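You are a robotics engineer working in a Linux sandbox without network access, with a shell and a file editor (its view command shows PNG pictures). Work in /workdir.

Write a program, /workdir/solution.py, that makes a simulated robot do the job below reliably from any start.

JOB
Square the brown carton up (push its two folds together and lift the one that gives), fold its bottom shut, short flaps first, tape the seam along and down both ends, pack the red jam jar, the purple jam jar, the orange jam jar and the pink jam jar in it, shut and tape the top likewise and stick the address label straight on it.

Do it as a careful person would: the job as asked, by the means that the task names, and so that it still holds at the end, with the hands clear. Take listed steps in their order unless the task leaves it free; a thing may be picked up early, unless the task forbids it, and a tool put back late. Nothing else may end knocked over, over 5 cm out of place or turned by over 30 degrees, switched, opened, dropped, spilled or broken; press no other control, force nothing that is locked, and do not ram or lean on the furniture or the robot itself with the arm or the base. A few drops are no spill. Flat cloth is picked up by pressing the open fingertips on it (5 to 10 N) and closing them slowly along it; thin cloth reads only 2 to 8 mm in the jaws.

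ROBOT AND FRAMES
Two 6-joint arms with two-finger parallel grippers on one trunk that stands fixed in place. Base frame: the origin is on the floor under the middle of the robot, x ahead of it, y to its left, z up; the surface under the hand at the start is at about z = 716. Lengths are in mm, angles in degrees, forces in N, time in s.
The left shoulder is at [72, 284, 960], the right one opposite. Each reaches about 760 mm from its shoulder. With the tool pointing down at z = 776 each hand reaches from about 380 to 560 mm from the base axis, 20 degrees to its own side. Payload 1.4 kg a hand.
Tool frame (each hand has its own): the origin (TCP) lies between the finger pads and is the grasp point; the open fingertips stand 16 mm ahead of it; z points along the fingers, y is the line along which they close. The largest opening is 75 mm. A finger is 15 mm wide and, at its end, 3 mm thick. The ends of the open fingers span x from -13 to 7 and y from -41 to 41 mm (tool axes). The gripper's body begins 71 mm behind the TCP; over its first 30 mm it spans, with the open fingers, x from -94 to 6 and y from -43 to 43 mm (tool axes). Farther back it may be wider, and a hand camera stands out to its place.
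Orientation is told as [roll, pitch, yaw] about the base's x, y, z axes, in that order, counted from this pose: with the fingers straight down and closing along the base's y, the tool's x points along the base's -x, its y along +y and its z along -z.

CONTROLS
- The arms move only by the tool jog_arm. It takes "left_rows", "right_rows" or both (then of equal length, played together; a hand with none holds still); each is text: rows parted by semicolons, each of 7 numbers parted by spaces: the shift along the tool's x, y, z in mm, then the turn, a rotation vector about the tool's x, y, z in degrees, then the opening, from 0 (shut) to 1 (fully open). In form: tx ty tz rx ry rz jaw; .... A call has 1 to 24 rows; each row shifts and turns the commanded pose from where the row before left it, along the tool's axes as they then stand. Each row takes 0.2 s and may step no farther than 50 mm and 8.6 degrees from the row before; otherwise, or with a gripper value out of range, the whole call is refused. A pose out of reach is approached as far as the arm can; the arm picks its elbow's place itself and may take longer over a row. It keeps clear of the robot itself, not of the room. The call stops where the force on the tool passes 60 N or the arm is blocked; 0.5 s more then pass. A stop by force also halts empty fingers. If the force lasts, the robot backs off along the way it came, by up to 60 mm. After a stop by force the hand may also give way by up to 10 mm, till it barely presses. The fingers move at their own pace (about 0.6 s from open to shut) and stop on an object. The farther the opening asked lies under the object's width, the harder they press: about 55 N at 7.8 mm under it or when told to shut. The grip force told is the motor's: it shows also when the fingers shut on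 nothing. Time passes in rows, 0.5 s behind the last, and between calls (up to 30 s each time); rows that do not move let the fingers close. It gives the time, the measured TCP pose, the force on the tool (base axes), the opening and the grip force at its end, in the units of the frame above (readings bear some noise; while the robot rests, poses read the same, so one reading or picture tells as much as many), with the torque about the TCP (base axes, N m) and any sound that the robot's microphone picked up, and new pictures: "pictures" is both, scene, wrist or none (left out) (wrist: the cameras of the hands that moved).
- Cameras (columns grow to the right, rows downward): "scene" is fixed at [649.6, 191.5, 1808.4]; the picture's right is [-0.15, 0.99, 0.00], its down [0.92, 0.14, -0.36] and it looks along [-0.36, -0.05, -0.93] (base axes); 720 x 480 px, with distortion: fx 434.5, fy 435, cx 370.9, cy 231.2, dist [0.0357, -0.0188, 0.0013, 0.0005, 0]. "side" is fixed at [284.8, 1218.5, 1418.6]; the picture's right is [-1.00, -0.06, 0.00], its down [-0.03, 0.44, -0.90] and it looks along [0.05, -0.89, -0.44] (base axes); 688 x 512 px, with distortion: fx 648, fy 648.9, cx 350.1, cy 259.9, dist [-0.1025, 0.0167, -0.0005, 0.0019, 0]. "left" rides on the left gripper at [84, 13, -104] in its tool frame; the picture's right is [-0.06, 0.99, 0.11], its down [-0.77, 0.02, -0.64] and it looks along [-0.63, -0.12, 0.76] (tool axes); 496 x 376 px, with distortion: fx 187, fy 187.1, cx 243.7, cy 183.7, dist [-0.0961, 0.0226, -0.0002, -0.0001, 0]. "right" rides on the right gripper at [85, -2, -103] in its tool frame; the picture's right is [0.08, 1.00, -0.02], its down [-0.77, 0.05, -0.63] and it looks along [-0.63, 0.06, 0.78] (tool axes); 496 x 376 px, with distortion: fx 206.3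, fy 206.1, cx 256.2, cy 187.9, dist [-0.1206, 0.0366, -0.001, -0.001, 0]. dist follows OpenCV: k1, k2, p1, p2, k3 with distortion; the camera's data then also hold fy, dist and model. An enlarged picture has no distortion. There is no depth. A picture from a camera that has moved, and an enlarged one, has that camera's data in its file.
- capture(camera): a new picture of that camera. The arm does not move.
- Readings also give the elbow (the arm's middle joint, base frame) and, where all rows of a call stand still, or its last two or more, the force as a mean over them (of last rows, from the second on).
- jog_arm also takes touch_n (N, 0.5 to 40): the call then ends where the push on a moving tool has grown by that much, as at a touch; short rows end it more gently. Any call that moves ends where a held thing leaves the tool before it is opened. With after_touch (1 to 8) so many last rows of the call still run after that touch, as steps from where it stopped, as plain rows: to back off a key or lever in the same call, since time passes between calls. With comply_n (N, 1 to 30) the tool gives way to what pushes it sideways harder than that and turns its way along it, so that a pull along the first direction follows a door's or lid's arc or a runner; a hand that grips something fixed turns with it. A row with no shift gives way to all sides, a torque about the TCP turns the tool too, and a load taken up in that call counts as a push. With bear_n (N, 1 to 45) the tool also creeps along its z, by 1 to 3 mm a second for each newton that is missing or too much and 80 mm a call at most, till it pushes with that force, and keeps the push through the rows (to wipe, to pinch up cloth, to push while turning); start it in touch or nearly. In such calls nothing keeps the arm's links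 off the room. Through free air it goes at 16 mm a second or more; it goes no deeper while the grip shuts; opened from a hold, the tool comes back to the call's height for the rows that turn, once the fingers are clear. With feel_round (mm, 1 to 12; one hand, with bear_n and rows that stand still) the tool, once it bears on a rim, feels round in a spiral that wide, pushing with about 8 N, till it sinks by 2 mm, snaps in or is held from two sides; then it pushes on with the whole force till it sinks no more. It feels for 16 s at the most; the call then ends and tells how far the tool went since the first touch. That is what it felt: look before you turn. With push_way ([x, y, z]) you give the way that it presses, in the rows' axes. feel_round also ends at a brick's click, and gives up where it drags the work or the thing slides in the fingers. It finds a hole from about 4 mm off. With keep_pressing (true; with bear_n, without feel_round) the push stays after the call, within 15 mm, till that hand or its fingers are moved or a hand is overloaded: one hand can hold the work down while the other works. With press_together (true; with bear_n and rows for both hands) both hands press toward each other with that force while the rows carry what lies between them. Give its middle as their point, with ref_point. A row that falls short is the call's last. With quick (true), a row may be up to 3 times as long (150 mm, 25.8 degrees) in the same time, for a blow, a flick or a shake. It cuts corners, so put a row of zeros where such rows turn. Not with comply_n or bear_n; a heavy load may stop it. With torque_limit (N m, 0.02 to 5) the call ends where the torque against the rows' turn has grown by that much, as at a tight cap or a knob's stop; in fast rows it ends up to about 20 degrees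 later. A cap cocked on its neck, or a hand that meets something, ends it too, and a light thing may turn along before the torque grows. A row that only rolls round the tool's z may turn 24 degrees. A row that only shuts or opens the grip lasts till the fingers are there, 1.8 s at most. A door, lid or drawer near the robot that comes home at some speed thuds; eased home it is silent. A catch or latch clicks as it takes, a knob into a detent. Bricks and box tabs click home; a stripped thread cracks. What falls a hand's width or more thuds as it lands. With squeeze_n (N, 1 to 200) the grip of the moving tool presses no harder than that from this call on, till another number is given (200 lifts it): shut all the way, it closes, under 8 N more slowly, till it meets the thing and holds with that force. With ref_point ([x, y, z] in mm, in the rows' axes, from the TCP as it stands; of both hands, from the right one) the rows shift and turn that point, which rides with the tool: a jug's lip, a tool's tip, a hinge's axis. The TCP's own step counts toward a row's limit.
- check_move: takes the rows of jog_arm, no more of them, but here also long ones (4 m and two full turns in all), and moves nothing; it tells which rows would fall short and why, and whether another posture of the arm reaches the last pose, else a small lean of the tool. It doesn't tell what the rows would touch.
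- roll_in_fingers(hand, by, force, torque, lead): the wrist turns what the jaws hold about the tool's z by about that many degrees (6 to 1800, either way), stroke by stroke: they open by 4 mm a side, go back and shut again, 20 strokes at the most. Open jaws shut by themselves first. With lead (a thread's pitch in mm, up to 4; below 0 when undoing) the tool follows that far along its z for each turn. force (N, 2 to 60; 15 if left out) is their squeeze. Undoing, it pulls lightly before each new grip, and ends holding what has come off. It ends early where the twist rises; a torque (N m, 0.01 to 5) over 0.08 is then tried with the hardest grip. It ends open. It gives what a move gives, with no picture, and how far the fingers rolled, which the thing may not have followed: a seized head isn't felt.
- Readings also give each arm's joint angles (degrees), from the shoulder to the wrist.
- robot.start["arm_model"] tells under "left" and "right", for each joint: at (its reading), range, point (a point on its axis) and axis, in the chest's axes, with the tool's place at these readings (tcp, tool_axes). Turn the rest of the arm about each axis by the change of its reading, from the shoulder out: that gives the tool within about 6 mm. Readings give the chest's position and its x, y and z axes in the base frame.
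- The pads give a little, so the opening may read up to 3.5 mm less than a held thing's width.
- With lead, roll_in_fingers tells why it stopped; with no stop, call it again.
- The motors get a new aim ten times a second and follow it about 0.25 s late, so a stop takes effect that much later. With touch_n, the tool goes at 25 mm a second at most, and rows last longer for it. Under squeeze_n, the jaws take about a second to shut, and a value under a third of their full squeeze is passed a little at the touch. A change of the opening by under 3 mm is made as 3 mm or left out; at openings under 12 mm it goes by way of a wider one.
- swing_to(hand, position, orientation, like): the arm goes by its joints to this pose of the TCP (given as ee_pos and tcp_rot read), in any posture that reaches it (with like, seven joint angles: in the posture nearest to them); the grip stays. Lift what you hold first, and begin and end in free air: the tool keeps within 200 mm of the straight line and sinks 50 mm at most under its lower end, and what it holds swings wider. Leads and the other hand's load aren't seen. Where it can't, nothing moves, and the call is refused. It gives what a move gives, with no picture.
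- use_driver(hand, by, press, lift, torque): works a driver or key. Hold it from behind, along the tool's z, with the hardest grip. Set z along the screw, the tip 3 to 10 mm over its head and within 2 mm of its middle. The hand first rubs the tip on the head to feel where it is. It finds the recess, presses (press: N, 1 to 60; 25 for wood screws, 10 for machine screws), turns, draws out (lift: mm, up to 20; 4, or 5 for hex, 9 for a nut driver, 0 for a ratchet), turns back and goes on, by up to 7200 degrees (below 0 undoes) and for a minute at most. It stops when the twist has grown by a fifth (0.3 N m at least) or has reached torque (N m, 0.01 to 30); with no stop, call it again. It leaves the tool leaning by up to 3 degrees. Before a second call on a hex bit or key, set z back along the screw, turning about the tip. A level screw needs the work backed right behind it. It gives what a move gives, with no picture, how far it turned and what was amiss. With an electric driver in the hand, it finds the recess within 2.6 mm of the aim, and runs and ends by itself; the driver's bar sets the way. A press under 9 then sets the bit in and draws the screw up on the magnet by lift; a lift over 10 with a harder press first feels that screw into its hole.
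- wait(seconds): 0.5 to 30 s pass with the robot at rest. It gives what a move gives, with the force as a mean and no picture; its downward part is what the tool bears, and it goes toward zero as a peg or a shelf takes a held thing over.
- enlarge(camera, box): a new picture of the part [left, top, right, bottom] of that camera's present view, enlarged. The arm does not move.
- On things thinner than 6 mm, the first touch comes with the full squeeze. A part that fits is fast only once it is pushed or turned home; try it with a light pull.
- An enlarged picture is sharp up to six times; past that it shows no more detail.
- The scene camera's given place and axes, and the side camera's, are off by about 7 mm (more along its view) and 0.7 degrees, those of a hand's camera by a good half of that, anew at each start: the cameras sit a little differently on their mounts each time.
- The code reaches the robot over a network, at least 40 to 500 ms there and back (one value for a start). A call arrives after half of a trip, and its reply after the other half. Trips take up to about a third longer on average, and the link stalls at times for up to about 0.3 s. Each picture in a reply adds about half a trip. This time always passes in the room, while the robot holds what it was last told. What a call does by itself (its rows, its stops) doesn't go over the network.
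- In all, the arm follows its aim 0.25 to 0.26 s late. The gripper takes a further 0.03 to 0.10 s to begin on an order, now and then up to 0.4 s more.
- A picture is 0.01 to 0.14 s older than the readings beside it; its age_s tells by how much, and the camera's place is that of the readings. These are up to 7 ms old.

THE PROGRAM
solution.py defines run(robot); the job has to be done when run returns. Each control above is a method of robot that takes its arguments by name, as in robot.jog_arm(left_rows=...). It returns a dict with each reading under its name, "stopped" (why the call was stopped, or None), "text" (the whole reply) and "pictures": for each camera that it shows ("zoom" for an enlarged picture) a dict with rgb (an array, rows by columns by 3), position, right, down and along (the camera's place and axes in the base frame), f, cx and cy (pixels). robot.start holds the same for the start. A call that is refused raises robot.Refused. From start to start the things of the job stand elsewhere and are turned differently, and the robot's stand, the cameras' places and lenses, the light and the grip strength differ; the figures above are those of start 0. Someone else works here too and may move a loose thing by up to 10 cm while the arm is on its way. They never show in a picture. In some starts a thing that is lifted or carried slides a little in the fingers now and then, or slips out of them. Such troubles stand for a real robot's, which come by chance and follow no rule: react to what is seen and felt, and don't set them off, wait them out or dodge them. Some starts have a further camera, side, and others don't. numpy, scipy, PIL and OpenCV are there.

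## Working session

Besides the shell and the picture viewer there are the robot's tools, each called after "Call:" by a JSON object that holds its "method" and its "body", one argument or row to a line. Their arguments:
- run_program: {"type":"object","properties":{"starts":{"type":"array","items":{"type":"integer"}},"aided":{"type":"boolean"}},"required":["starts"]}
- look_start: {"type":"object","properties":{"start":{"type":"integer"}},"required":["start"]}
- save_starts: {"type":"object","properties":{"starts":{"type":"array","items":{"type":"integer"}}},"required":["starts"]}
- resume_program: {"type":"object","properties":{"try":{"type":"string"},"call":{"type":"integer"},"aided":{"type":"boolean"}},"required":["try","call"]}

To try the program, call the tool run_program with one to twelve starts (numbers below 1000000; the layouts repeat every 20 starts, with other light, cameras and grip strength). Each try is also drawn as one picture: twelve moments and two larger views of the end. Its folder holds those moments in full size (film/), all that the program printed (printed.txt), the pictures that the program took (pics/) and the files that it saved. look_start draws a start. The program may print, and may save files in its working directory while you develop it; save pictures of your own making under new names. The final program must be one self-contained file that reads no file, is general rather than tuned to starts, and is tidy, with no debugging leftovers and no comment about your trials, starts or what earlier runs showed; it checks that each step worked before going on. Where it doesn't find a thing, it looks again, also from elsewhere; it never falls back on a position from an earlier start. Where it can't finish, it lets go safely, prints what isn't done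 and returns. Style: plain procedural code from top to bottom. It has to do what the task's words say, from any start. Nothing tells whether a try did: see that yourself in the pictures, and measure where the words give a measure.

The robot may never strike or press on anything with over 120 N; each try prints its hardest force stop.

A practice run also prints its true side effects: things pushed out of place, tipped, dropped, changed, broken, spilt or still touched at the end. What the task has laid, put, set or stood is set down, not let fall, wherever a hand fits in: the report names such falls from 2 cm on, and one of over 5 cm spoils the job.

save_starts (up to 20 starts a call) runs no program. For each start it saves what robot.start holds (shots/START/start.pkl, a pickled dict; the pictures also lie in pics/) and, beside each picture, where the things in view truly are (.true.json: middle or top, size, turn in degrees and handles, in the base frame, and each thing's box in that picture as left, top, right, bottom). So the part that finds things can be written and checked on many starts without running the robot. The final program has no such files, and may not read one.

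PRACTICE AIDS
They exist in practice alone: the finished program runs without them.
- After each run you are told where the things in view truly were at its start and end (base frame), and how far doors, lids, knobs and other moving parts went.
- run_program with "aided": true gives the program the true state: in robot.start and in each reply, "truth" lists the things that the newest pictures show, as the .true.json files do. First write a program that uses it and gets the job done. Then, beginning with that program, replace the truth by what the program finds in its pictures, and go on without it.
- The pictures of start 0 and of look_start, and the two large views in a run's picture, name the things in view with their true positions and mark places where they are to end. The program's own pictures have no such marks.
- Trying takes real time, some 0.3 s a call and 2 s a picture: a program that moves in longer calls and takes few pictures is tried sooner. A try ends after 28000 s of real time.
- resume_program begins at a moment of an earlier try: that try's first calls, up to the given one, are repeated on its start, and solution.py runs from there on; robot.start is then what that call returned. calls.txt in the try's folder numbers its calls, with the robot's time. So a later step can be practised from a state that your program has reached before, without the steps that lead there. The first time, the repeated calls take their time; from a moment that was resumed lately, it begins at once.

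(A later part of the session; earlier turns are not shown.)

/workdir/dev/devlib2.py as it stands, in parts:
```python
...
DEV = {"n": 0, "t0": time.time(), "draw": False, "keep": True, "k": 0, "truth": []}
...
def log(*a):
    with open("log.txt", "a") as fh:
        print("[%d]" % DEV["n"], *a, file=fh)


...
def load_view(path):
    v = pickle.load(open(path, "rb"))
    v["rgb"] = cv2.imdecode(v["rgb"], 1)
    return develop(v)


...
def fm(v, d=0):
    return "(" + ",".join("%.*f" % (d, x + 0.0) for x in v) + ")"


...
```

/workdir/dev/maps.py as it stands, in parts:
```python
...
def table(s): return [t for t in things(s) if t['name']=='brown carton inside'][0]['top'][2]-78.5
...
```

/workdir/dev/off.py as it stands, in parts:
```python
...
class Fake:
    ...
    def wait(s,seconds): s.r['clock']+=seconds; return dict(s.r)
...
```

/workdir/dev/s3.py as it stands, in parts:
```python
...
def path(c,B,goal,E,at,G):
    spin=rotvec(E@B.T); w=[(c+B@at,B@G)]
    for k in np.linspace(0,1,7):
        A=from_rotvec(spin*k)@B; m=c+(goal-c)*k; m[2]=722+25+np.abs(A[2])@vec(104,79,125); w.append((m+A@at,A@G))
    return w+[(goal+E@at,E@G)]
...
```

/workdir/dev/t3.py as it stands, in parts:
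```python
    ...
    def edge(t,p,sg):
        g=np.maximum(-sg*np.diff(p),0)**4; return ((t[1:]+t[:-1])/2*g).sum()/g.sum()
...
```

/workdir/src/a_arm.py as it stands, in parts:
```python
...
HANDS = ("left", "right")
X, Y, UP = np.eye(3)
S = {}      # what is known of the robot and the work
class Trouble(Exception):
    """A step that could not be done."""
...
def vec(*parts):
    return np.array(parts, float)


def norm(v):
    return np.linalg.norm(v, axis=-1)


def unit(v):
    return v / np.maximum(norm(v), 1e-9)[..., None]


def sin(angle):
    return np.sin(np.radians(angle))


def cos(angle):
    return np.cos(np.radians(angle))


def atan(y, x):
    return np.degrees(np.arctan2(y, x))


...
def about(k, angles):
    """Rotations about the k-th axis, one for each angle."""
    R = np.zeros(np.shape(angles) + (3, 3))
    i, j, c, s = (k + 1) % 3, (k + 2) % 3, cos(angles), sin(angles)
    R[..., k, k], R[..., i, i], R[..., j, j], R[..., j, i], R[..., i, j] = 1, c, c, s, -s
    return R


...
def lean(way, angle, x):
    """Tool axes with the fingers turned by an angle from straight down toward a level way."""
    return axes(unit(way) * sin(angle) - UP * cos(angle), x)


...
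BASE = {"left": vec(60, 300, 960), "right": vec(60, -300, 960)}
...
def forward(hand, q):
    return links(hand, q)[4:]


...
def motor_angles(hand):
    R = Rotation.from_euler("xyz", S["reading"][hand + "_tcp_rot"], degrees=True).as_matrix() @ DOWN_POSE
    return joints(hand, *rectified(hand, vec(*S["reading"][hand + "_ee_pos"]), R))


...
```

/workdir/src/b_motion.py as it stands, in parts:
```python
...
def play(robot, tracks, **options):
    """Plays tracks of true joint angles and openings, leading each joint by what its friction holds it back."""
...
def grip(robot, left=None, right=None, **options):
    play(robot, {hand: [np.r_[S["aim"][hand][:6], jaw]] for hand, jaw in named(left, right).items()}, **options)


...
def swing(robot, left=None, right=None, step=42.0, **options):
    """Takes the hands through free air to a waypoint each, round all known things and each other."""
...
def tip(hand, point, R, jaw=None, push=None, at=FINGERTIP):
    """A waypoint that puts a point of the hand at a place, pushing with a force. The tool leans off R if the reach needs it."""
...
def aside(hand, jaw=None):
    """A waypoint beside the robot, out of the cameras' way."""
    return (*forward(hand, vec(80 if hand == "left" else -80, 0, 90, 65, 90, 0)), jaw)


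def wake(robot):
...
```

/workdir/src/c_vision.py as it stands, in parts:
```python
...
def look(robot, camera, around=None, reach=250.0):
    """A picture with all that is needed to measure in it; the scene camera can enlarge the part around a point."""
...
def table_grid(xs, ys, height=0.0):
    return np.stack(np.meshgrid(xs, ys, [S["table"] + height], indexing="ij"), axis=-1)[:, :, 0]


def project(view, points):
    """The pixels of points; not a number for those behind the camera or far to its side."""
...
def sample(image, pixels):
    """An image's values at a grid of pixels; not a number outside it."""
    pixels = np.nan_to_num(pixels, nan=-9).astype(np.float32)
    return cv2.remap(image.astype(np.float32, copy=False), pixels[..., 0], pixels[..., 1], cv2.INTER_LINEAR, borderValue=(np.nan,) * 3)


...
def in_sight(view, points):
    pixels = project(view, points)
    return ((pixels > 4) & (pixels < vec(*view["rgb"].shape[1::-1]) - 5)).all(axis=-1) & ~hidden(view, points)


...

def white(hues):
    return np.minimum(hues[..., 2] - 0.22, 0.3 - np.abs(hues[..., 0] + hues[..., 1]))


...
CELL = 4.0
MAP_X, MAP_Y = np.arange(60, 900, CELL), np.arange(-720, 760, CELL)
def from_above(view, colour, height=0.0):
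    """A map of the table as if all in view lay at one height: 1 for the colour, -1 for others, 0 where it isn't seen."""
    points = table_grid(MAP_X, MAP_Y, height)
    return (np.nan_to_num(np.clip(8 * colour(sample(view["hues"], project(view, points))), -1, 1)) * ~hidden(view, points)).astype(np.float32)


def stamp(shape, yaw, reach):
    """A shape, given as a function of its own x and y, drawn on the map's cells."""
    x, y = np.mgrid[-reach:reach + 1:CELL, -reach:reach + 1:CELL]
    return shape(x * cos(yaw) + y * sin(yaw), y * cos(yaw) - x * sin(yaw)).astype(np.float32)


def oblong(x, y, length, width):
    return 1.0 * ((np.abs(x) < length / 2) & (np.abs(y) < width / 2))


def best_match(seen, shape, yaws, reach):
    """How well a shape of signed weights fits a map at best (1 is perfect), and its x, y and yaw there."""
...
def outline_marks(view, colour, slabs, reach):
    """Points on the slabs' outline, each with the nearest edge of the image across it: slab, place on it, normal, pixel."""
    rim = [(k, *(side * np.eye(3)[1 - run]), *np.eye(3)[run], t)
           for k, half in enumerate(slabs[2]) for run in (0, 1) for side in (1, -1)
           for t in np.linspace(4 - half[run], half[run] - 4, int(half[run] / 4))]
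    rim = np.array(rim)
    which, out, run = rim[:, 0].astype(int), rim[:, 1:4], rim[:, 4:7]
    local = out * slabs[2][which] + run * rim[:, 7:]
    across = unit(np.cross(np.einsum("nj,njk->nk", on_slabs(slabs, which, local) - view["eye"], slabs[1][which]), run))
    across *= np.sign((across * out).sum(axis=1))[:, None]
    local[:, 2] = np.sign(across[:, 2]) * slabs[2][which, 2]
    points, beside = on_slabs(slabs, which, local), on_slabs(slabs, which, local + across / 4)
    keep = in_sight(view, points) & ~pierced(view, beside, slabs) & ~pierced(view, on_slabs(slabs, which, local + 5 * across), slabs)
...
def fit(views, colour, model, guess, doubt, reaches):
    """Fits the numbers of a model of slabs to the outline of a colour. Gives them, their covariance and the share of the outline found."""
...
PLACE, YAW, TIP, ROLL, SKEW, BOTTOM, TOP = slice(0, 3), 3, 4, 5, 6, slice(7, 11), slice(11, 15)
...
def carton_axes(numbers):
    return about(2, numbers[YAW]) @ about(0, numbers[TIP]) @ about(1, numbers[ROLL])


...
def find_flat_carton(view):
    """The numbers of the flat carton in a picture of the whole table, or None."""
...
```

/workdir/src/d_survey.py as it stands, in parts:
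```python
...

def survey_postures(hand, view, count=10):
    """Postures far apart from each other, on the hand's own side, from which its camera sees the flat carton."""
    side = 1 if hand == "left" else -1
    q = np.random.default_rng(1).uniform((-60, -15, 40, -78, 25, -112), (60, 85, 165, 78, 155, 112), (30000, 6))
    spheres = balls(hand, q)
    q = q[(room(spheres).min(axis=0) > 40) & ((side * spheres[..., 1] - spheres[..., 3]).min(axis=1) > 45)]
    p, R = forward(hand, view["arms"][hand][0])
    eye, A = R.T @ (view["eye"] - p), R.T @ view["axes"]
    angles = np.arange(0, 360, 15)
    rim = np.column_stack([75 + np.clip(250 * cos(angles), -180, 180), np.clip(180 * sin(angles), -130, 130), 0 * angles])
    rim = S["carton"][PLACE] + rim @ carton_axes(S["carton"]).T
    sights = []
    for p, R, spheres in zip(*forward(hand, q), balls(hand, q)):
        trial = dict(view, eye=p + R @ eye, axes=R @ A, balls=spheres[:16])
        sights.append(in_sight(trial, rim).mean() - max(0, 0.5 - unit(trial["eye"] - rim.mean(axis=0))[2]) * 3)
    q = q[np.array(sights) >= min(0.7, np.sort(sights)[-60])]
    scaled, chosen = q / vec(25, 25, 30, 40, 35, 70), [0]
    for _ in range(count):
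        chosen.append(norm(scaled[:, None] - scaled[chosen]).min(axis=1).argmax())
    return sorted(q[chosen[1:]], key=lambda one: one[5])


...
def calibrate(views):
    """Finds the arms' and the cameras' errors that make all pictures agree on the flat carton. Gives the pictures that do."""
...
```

View /workdir/out/a.png

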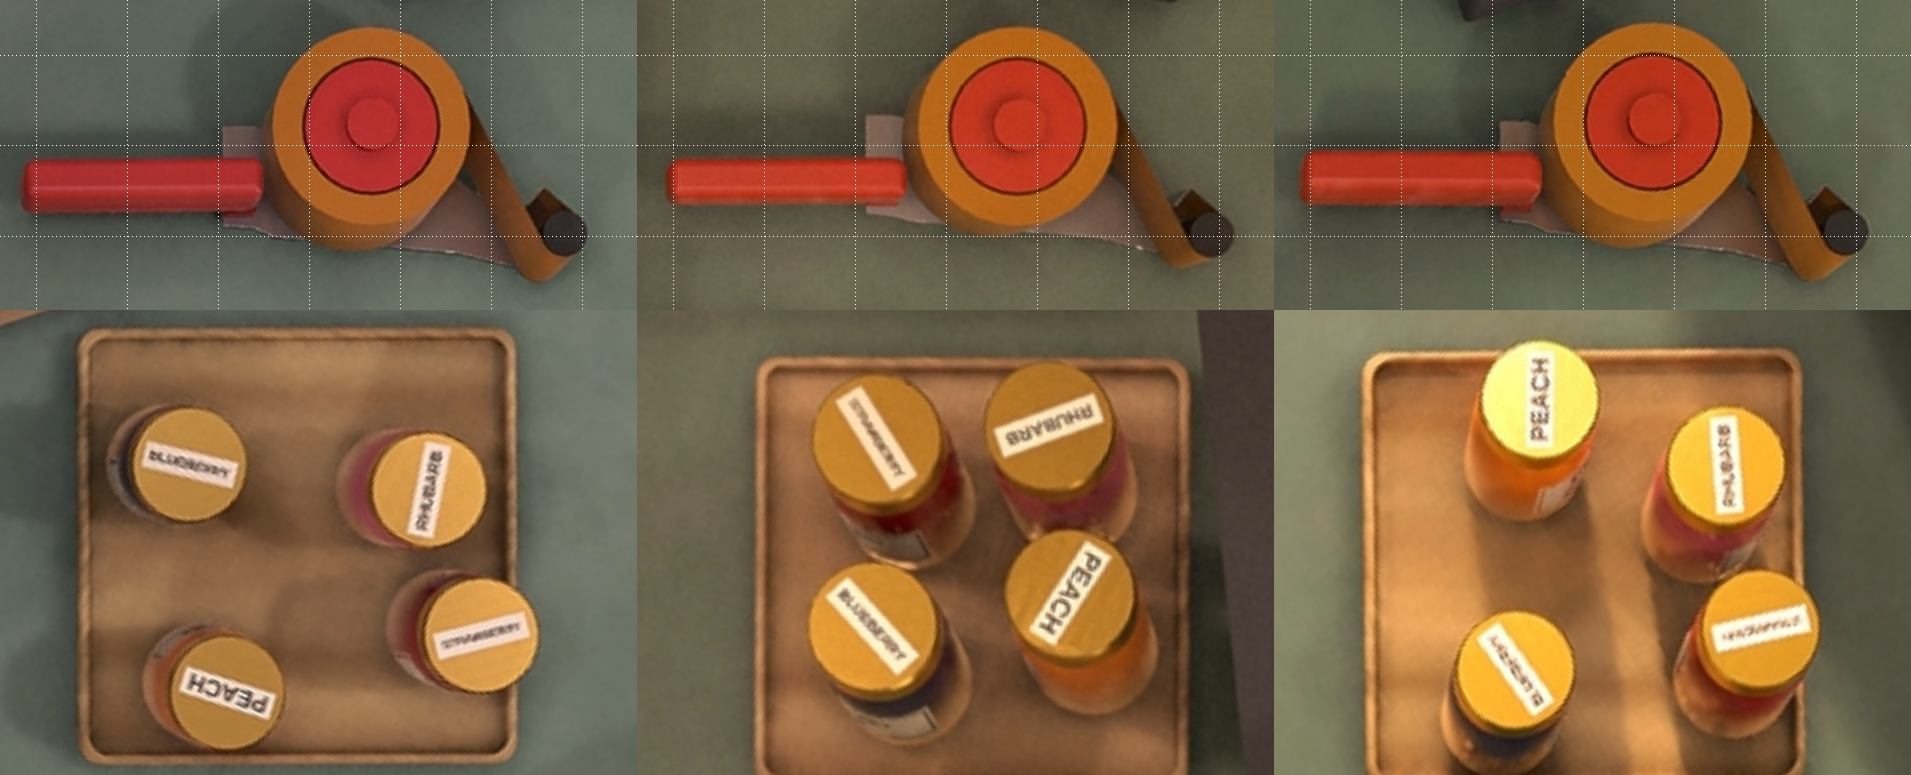

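```bash
cd /workdir && python3 - <<'E'
s=open('src/c_vision.py').read()
s=s.replace("for t in np.linspace(4 - half[run], half[run] - 4, int(half[run] / 4))]","for t in np.linspace(-half[run], half[run], 3 + int(half[run] / 4.5))[1:-1]]")
s=s.replace('''def white(hues):''','''def gold(hues):
    return 2 * np.minimum(hues[..., 1] - hues[..., 0] - 0.1, 0.58 - hues[..., 0])


def white(hues):''')
s+='''

# ---------------------------------------------------------------- the other things

# In the tape gun's own axes: x from the handle to the nose, z up as it lies, counted from the middle of the tape's width.
GUN_HEIGHT, HUB, HANDLE, ROLLER = 25.0, vec(37, 11, 0), vec(-91, -17, 0), vec(142, -48, 0)
GUN_BALLS = np.array([(x, -17, 0, 17) for x in range(-145, -20, 24)] + [(37 + 27 * cos(k), 11 + 27 * sin(k), 2, 30) for k in range(0, 360, 45)]
                     + [(-25, -20, -8, 20), (70, -42, -8, 20), (105, -25, 0, 24), (128, -52, 0, 25), (138, -42, 0, 22)], float)


def joined(*parts):
    return tuple(map(np.concatenate, zip(*parts)))


def slab(middle, A, half):
    return middle[None], A[None], vec(*half)[None]


def disc(middle, radius, A=np.eye(3)):
    return np.tile(middle, (8, 1)), A @ about(2, np.arange(0, 180, 22.5)), np.tile(vec(radius, radius / 5, 0.1), (8, 1))


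def lying(place, height):
    """The middle and axes of a thing at x, y and yaw on the table."""
    return vec(*place[:2], S["table"] + height), about(2, place[2])


def gun_red(middle, A):
    return joined(slab(middle + A @ HANDLE, A, (66, 11.5, 10)), disc(middle + A @ (HUB + 25 * UP), 36.5, A))


def gun_boxes(place):
    middle, A = lying(place, GUN_HEIGHT)
    return [(middle + A @ at, A, half) for at, half in ((HANDLE, vec(68, 14, 16)), (HUB, vec(52, 52, 33)), (vec(115, -40, 0), vec(40, 32, 28)))]


def find_gun(robot, view):
    def shape(x, y):
        off = np.hypot(x - HUB[0], y - HUB[1])
        return 1.5 * (off < 36) - 0.5 * (off < 52) + 2 * oblong(x + 91, y + 17, 130, 24) - 0.5 * oblong(x + 91, y + 17, 150, 56)

    score, place = best_match(from_above(view, red, 38), shape, np.arange(-180, 180, 5), 172)
    if score > 0.45:
        near = look(robot, "scene", lying(place, 30)[0], 190) if view["camera"] == "scene" else view
        place, _, share = fit([near], red, lambda x: gun_red(*lying(x, GUN_HEIGHT)), place, vec(10, 10, 5), (10, 5, 3))
        log("gun", fm(place, 1), "%.2f %.2f" % (score, share))  #DEV
        return place if share > 0.5 else None


def find_label(robot, view):
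    score, place = best_match(from_above(view, white, 75), lambda x, y: 1.7 * oblong(x, y, 114, 76) - 0.7 * oblong(x, y, 146, 112),
                              np.arange(-85, 95, 5), 96)
    if score > 0.45:
        near = look(robot, "scene", lying(place, 75)[0], 120) if view["camera"] == "scene" else view
        place, _, share = fit([near], white, lambda x: slab(*lying(x, 75), (57, 38, 0.1)), place, vec(10, 10, 5), (8, 4, 3))
        log("label", fm(place, 1), "%.2f %.2f" % (score, share))  #DEV
        return place if share > 0.5 else None


def find_lids(view, count):
    """Roughly where the jars stand, outside the carton."""
    yellow, pale = from_above(view, gold, 74), from_above(view, white, 74)
    ring = stamp(lambda x, y: 1.7 * (np.hypot(x, y) < 23) - 0.7 * (np.hypot(x, y) < 33), 0, 36)
    score = cv2.filter2D(np.maximum(yellow, pale) + yellow, -1, ring / np.abs(ring).sum() / 2) * (S["on table"] > -20)
    lids = []
    for _ in range(count):
        _, best, _, (j, i) = cv2.minMaxLoc(score)
        log("lid %.2f" % best, MAP_X[i], MAP_Y[j])  #DEV
        cv2.circle(score, (j, i), 10, 0, -1)
        if best > 0.3:
            lids.append(vec(MAP_X[i], MAP_Y[j]))
    return lids


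def find_tray(view, lids):
    seen = from_above(view, brown, 10)
    seen[norm(table_grid(MAP_X, MAP_Y)[..., :2] - np.mean(lids, axis=0)) > 170] = -1
    return best_match(seen, lambda x, y: 3 * oblong(x, y, 178, 178) - 2 * oblong(x, y, 202, 202), np.arange(-45, 45, 3), 144)[1]


def largest_patch(mask):
    """The corners, in x and y, of the hull round a map's largest patch."""
    patch = max(cv2.findContours(mask.astype(np.uint8), cv2.RETR_EXTERNAL, cv2.CHAIN_APPROX_SIMPLE)[0], key=cv2.contourArea, default=None)
    if patch is None or cv2.contourArea(patch) * CELL ** 2 < 12000:
        return np.zeros((0, 2))
    return cv2.approxPolyDP(cv2.convexHull(patch), 2, True)[:, 0, ::-1] * CELL + (MAP_X[0], MAP_Y[0])


def find_placard(view):
    """A box that holds the white placard, leaning back from the line of its foot."""
    corners = largest_patch((from_above(view, white) > 0) & (S["on table"] > 0) & (MAP_X > 450)[:, None])
    sides = [(one, two) for one, two in zip(corners, np.roll(corners, 1, axis=0)) if abs(one[1] - two[1]) > 180]
    if not sides:
        return [(vec(800, 0, S["table"]), np.eye(3), vec(200, 600, 280))]
    one, two = sorted(min(sides, key=lambda side: side[0][0] + side[1][0]), key=lambda corner: corner[1])
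    A = about(2, atan(*(two - one)[::-1]) - 90) @ about(1, 15)
    return [(vec(*(one + two) / 2, S["table"]) + A @ vec(60, 0, 150), A, vec(60, norm(two - one) / 2 + 15, 150))]


def distance_inside(mask):
    inner, outer = (cv2.distanceTransform(part.astype(np.uint8), cv2.DIST_L2, 5) for part in (mask, ~mask))
    return (inner - outer) * CELL


def on_map(chart, points):
    i, j = (np.clip(np.rint((points[..., k] - axis[0]) / CELL).astype(int), 0, len(axis) - 1) for k, axis in enumerate((MAP_X, MAP_Y)))
    return chart[i, j]


def find_table(view):
    """Maps of the bare table top, and of how far each place lies inside the table's edge."""
    bare = cv2.medianBlur(from_above(view, green), 3) > 0
    count, labels, sizes, _ = cv2.connectedComponentsWithStats(cv2.morphologyEx(bare.astype(np.uint8), cv2.MORPH_OPEN, np.ones((3, 3))))
    middle = np.unique(labels[(MAP_X > 300) & (MAP_X < 650)][:, np.abs(MAP_Y) < 380])
    bare = np.isin(labels, [k for k in middle if k and sizes[k, cv2.CC_STAT_AREA] > 300])
    hull = cv2.fillConvexPoly(np.zeros(bare.shape, np.uint8), cv2.convexHull(np.argwhere(bare)[:, ::-1].astype(np.int32)), 1)
    return bare, distance_inside(hull > 0)
'''
open('src/c_vision.py','w').write(s)
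s=open('src/d_survey.py').read()
s=s.replace('''        sights.append(in_sight(trial, rim).mean() - max(0, 0.5 - unit(trial["eye"] - rim.mean(axis=0))[2]) * 3)
    q = q[np.array(sights) >= min(0.7, np.sort(sights)[-60])]''','''        away = trial["eye"] - rim.mean(axis=0)
        sights.append(in_sight(trial, rim).mean() - max(0, 0.55 - unit(away)[2]) * 3 - max(0, norm(away) - 480) / 300)
    q = q[np.array(sights) >= min(0.78, np.sort(sights)[-60])]''').replace("count=10","count=12")
s+='''

def learn_friction(robot):
    """Eases all joints to and fro to see how far each lags behind its aim."""
    start, lags = dict(S["aim"]), {hand: [] for hand in HANDS}
    wiggle = vec(2, 2, -2, 3, 3, 3, 0)
    for way in (1, -1, 1, -1):
        play(robot, {hand: np.linspace(S["aim"][hand], start[hand] + way * wiggle, 7)[1:] for hand in HANDS})
        for hand in HANDS:
            lags[hand].append((S["sent"][hand] - motor_angles(hand)) * np.sign(way * wiggle[:6]))
    log("lags", *[fm(lag, 1) for hand in HANDS for lag in lags[hand]])  #DEV
    S["friction"] = {hand: 0.85 * np.clip(np.mean(lags[hand][2:], axis=0), 0, 2.5) for hand in HANDS}


def overview(robot):
    """A picture of the whole table, with the arms out of the way."""
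    swing(robot, aside("left"), aside("right"))
    S["scene"] = look(robot, "scene")
    return S["scene"]


def look_down(robot, hand, point):
    """A picture from a hand's camera, held high and looking toward a place."""
    way = unit((point - BASE[hand]) * (1, 1, 0))
    swing(robot, **{hand: tip(hand, vec(*(BASE[hand] + 300 * way)[:2], S["table"] + 270), lean(way, 5, -way))})
    return look(robot, hand)


def search(robot, name, finder, hand, view=None):
    """What a finder gives: from the picture at hand, else from a clear overview, else from a hand's camera."""
    side = 1 if hand == "left" else -1
    for take in (lambda: view or look(robot, "scene"), lambda: overview(robot),
                 lambda: look_down(robot, hand, vec(450, 150 * side, 0)), lambda: look_down(robot, hand, vec(450, 450 * side, 0))):
        found = finder(robot, take())
        if found is not None:
            return found
    raise Trouble("the %s was not found" % name)


def get_to_know_arms(robot):
    """Looks at the flat carton from many postures, which shows the arms' and cameras' errors and the table's height."""
    S["things"] = {"low things": [(vec(500, 0, 700), np.eye(3), vec(500, 900, 130))], "placard": [(vec(900, 0, 700), np.eye(3), vec(320, 900, 320))],
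                   "bench": [(vec(300, -900, 700), np.eye(3), vec(600, 440, 200))]}
    grip(robot, 0.0, 0.0)
    for _ in range(3):
        S["carton"] = search(robot, "carton", lambda _, view: find_flat_carton(view), "left", overview(robot))
        middle = S["carton"][PLACE] + 75 * carton_axes(S["carton"])[:, 0]
        views = [look(robot, "scene", middle, 260)]
        for pair in zip(*[survey_postures(hand, look(robot, hand)) for hand in HANDS]):
            swing(robot, *[(*forward(hand, q), 0.0) for hand, q in zip(HANDS, pair)])
            S["reading"] = robot.wait(seconds=0.5)
            views += [look(robot, hand) for hand in HANDS]
        learn_friction(robot)
        calibrate(views)
        good = calibrate(views)
        tints = {camera: [view["tint"] for view in good if view["camera"] == camera] for camera in S["mount"]}
        if tints["scene"] and min(len(tints[hand]) for hand in HANDS) >= 8:
            S["tint"] = {camera: np.median(seen, axis=0) for camera, seen in tints.items()}
            return
    raise Trouble("the pictures of the carton do not agree")
'''
open('src/d_survey.py','w').write(s)
E
cat > dev/t5.py <<'E'
exec(open('/workdir/dev/off.py').read())
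ims=[]
for s in range(20):
    R=Fake(s); wake(R); DEV['keep']=False
    if os.path.exists(f'/workdir/out/cal{s}.pkl'):
        S.update(pickle.load(open(f'/workdir/out/cal{s}.pkl','rb'))); v=load_view(sorted(glob.glob(f'/workdir/runs/058_start{s}/views/*'))[0])
    else:
        S['table']=[t for t in json.load(open(f'/workdir/shots/{s}/pics/000_scene.true.json'))['things'] if 'inside' in t['name']][0]['top'][2]-78.5
        v=look(R,'scene')
    S['scene']=v; log('start',s)
    bare,S['on table']=find_table(v); g=find_gun(R,v); l=find_label(R,v); lids=find_lids(v,5)[:4]
    boxes=find_placard(v)
    if g is not None: boxes+=gun_boxes(g)
    if l is not None: boxes+=[(*lying(l,75),vec(57,38,0))]
    if lids: boxes+=[(*lying(find_tray(v,lids),0),vec(89,89,0))]+[(vec(*x,0),np.eye(3),vec(15,15,0)) for x in lids]
    im=np.nan_to_num(sample(v['rgb'],project(v,table_grid(MAP_X,MAP_Y)))).astype(np.uint8); im[bare]=(60,130,90); im[np.abs(S['on table'])<5]=(255,255,0)
    for m,A,h in boxes:
        P=m+(np.array([(1,1,-1),(1,-1,-1),(-1,-1,-1),(-1,1,-1)])*h)@A.T
        cv2.polylines(im,[((P[:,:2]-(MAP_X[0],MAP_Y[0]))/CELL)[:,::-1].round().astype(np.int32)],True,(0,255,255))
    ims.append(im[::-1,::-1])
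Image.fromarray(np.vstack([np.hstack(ims[i:i+5]) for i in range(0,20,5)])).save('/workdir/out/a.png')
E
python3 dev/t5.py; sed 's/^\[0\] //; s/lid 0\(...\).*/\1/; s/(.*) //' /tmp/w/log.txt | tr '\n' ' ' | sed 's/start/\n/g'
```

```text
 0 gun 0.89 0.75 label 0.90 0.75 .48 .47 .45 .41 .39 
 1 gun 0.87 0.87 label 0.94 0.95 .46 .45 .42 .31 .31 
 2 gun 0.91 0.91 label 0.90 1.00 .48 .47 .38 .37 .36 
 3 gun 0.87 0.76 label 0.90 0.82 .47 .46 .44 .42 .41 
 4 gun 0.93 0.90 label 0.91 0.74 .48 .47 .47 .46 .44 
 5 gun 0.85 0.87 label 0.92 1.00 .48 .45 .39 .39 .39 
 6 gun 0.86 0.71 label 0.94 1.00 .47 .46 .46 .44 .38 
 7 gun 0.88 0.90 label 0.90 0.95 .52 .52 .47 .46 .42 
 8 gun 0.84 0.72 label 0.93 1.00 .59 .58 .54 .49 .45 
 9 gun 0.73 0.83 label 0.89 1.00 .59 .58 .57 .55 .45 
 10 gun 0.85 0.74 label 0.91 1.00 .48 .47 .46 .45 .39 
 11 gun 0.90 0.78 label 0.94 1.00 .46 .42 .38 .31 .29 
 12 gun 0.86 0.81 label 0.64 0.41 .50 .49 .46 .44 .42 
 13 label 0.71 0.71 .58 .56 .45 .40 .39 
 14 gun 0.85 0.91 label 0.94 1.00 .45 .41 .32 .31 .31 
 15 gun 0.89 0.91 label 0.87 1.00 .48 .46 .42 .41 .39 
 16 gun 0.90 0.79 label 0.93 1.00 .48 .47 .44 .43 .42 
 17 gun 0.81 0.65 label 0.93 0.98 .70 .47 .40 .37 .35 
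 18 label 0.90 1.00 .53 .49 .47 .47 .44 
 19 label 0.69 0.50 .47 .46 .39 .39 .37 
```

View /workdir/out/a.png

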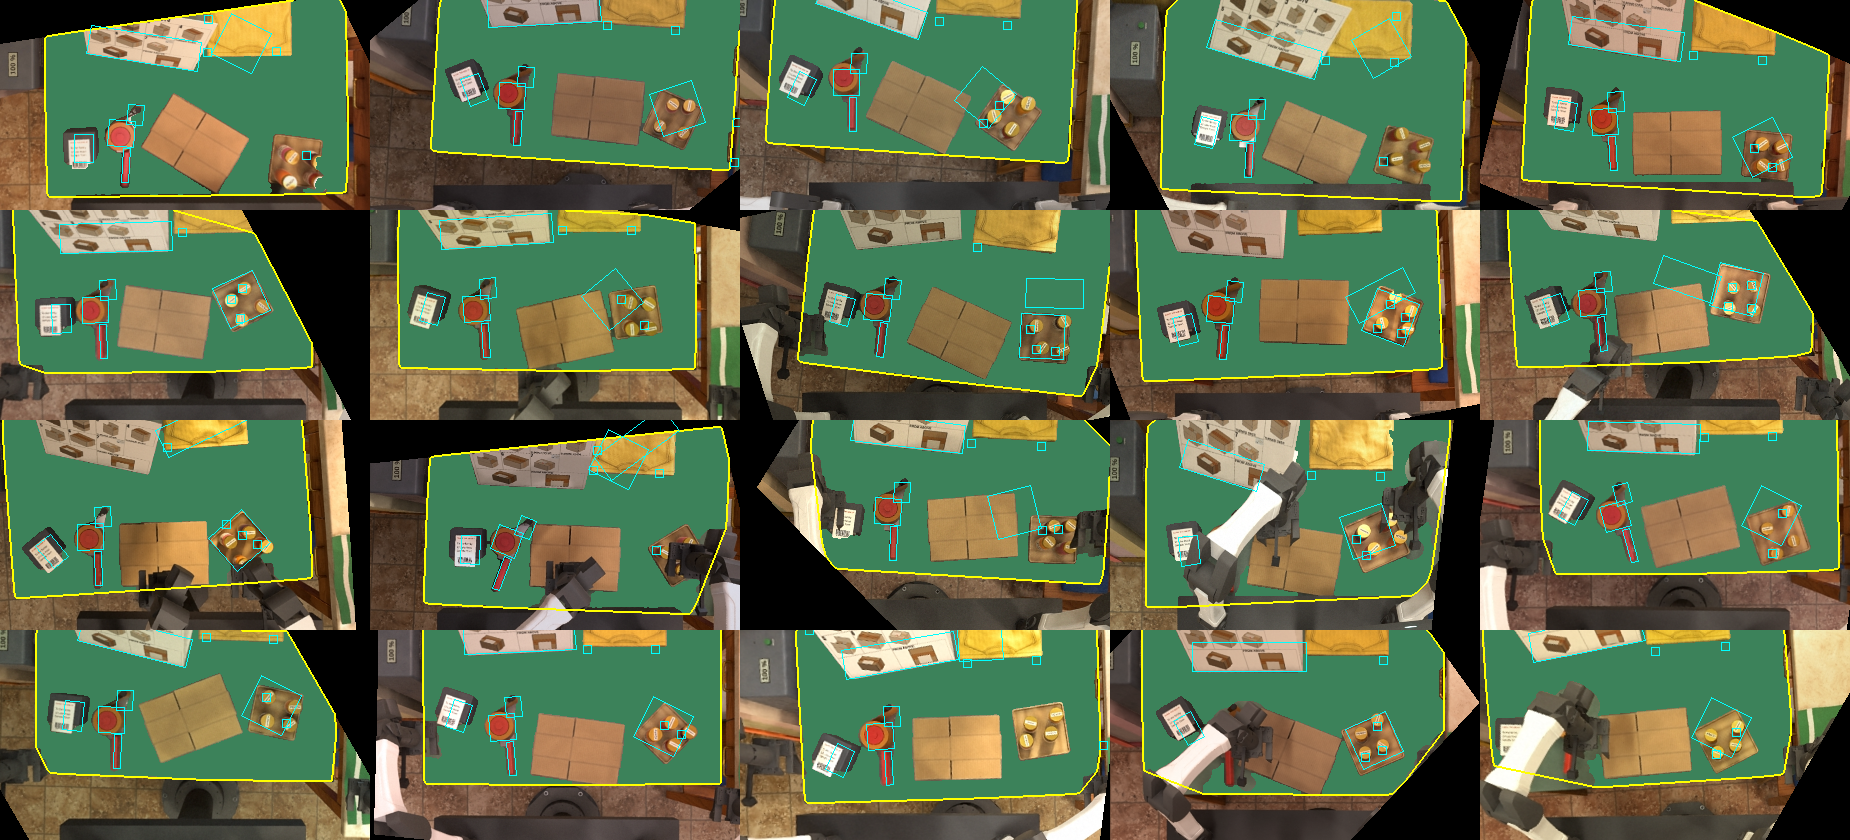

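```bash
cd /workdir && ls && ls src dev runs | head -150 && wc -l src/*.py dev/*.py && cat mk
```

```text
__pycache__
dev
mk
out
pics
runs
shots
solution.py
src
start0
v
dev:
aid.py
beam.py
c1.py
coll.py
devlib.py
devlib2.py
dry.py
e1.py
e10.py
e11.py
e12.py
e13.py
e14.py
e15.py
e2.py
e20.py
e3.py
e4.py
e5.py
e6.py
e7.py
e8.py
e9.py
fit1.py
fit2.py
fit3.py
fit4.py
fit5.py
fr.py
g.py
geo.py
grid.py
gun0.py
lib.py
m.py
maps.py
mont.py
off.py
s1.py
s2.py
s3.py
s4.py
s5.py
s6.py
s7.py
steps.py
stiff.py
t0.py
t1.py
t2.py
t3.py
t4.py
t5.py
tl.py

runs:
002_start2
003_start2
004_start17
005_start17
006_start17
007_start17
008_start17
009_start11
010_start8
011_start8
012_start8
013_start8
014_start8
015_start8
016_start8
017_start8
018_start8
019_start8
020_start8
021_start8
022_start8
023_start8
024_start8
025_start8
026_start8
027_start8
028_start8
029_start8
030_start8
031_start8
032_start8
033_start8
034_start8
035_start8
036_start8
037_start8
038_start8
039_start8
040_start8
041_start8
042_start8
043_start8
044_start8
045_start8
046_start8
047_start8
048_start8
049_start8
050_start8
051_start8
052_start8
053_start8
054_start8
055_start8
056_start8
057_start8
058_start0
058_start1
058_start2
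058_start3
058_start4
058_start8

src:
a_arm.py
b_motion.py
c_vision.py
d_survey.py
   194 src/a_arm.py
   233 src/b_motion.py
   379 src/c_vision.py
   126 src/d_survey.py
    40 dev/aid.py
    11 dev/beam.py
    18 dev/c1.py
    32 dev/coll.py
   104 dev/devlib.py
   130 dev/devlib2.py
    46 dev/dry.py
    36 dev/e1.py
    17 dev/e10.py
    18 dev/e11.py
    18 dev/e12.py
    15 dev/e13.py
    24 dev/e14.py
    36 dev/e15.py
    36 dev/e2.py
    14 dev/e20.py
    26 dev/e3.py
    28 dev/e4.py
    24 dev/e5.py
    26 dev/e6.py
    34 dev/e7.py
    22 dev/e8.py
    13 dev/e9.py
    31 dev/fit1.py
    18 dev/fit2.py
    15 dev/fit3.py
    32 dev/fit4.py
    41 dev/fit5.py
    22 dev/fr.py
     8 dev/g.py
    12 dev/geo.py
    18 dev/grid.py
    14 dev/gun0.py
   249 dev/lib.py
    12 dev/m.py
    35 dev/maps.py
    12 dev/mont.py
    31 dev/off.py
    24 dev/s1.py
    37 dev/s2.py
    19 dev/s3.py
    12 dev/s4.py
    13 dev/s5.py
    22 dev/s6.py
    22 dev/s7.py
   302 dev/steps.py
    17 dev/stiff.py
    14 dev/t0.py
     8 dev/t1.py
    16 dev/t2.py
    23 dev/t3.py
    13 dev/t4.py
    21 dev/t5.py
     7 dev/tl.py
  2820 total
#!/bin/bash
cd /workdir; cat src/[a-y]_*.py dev/devlib2.py "$@" > solution.py; python3 -m py_compile solution.py
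```

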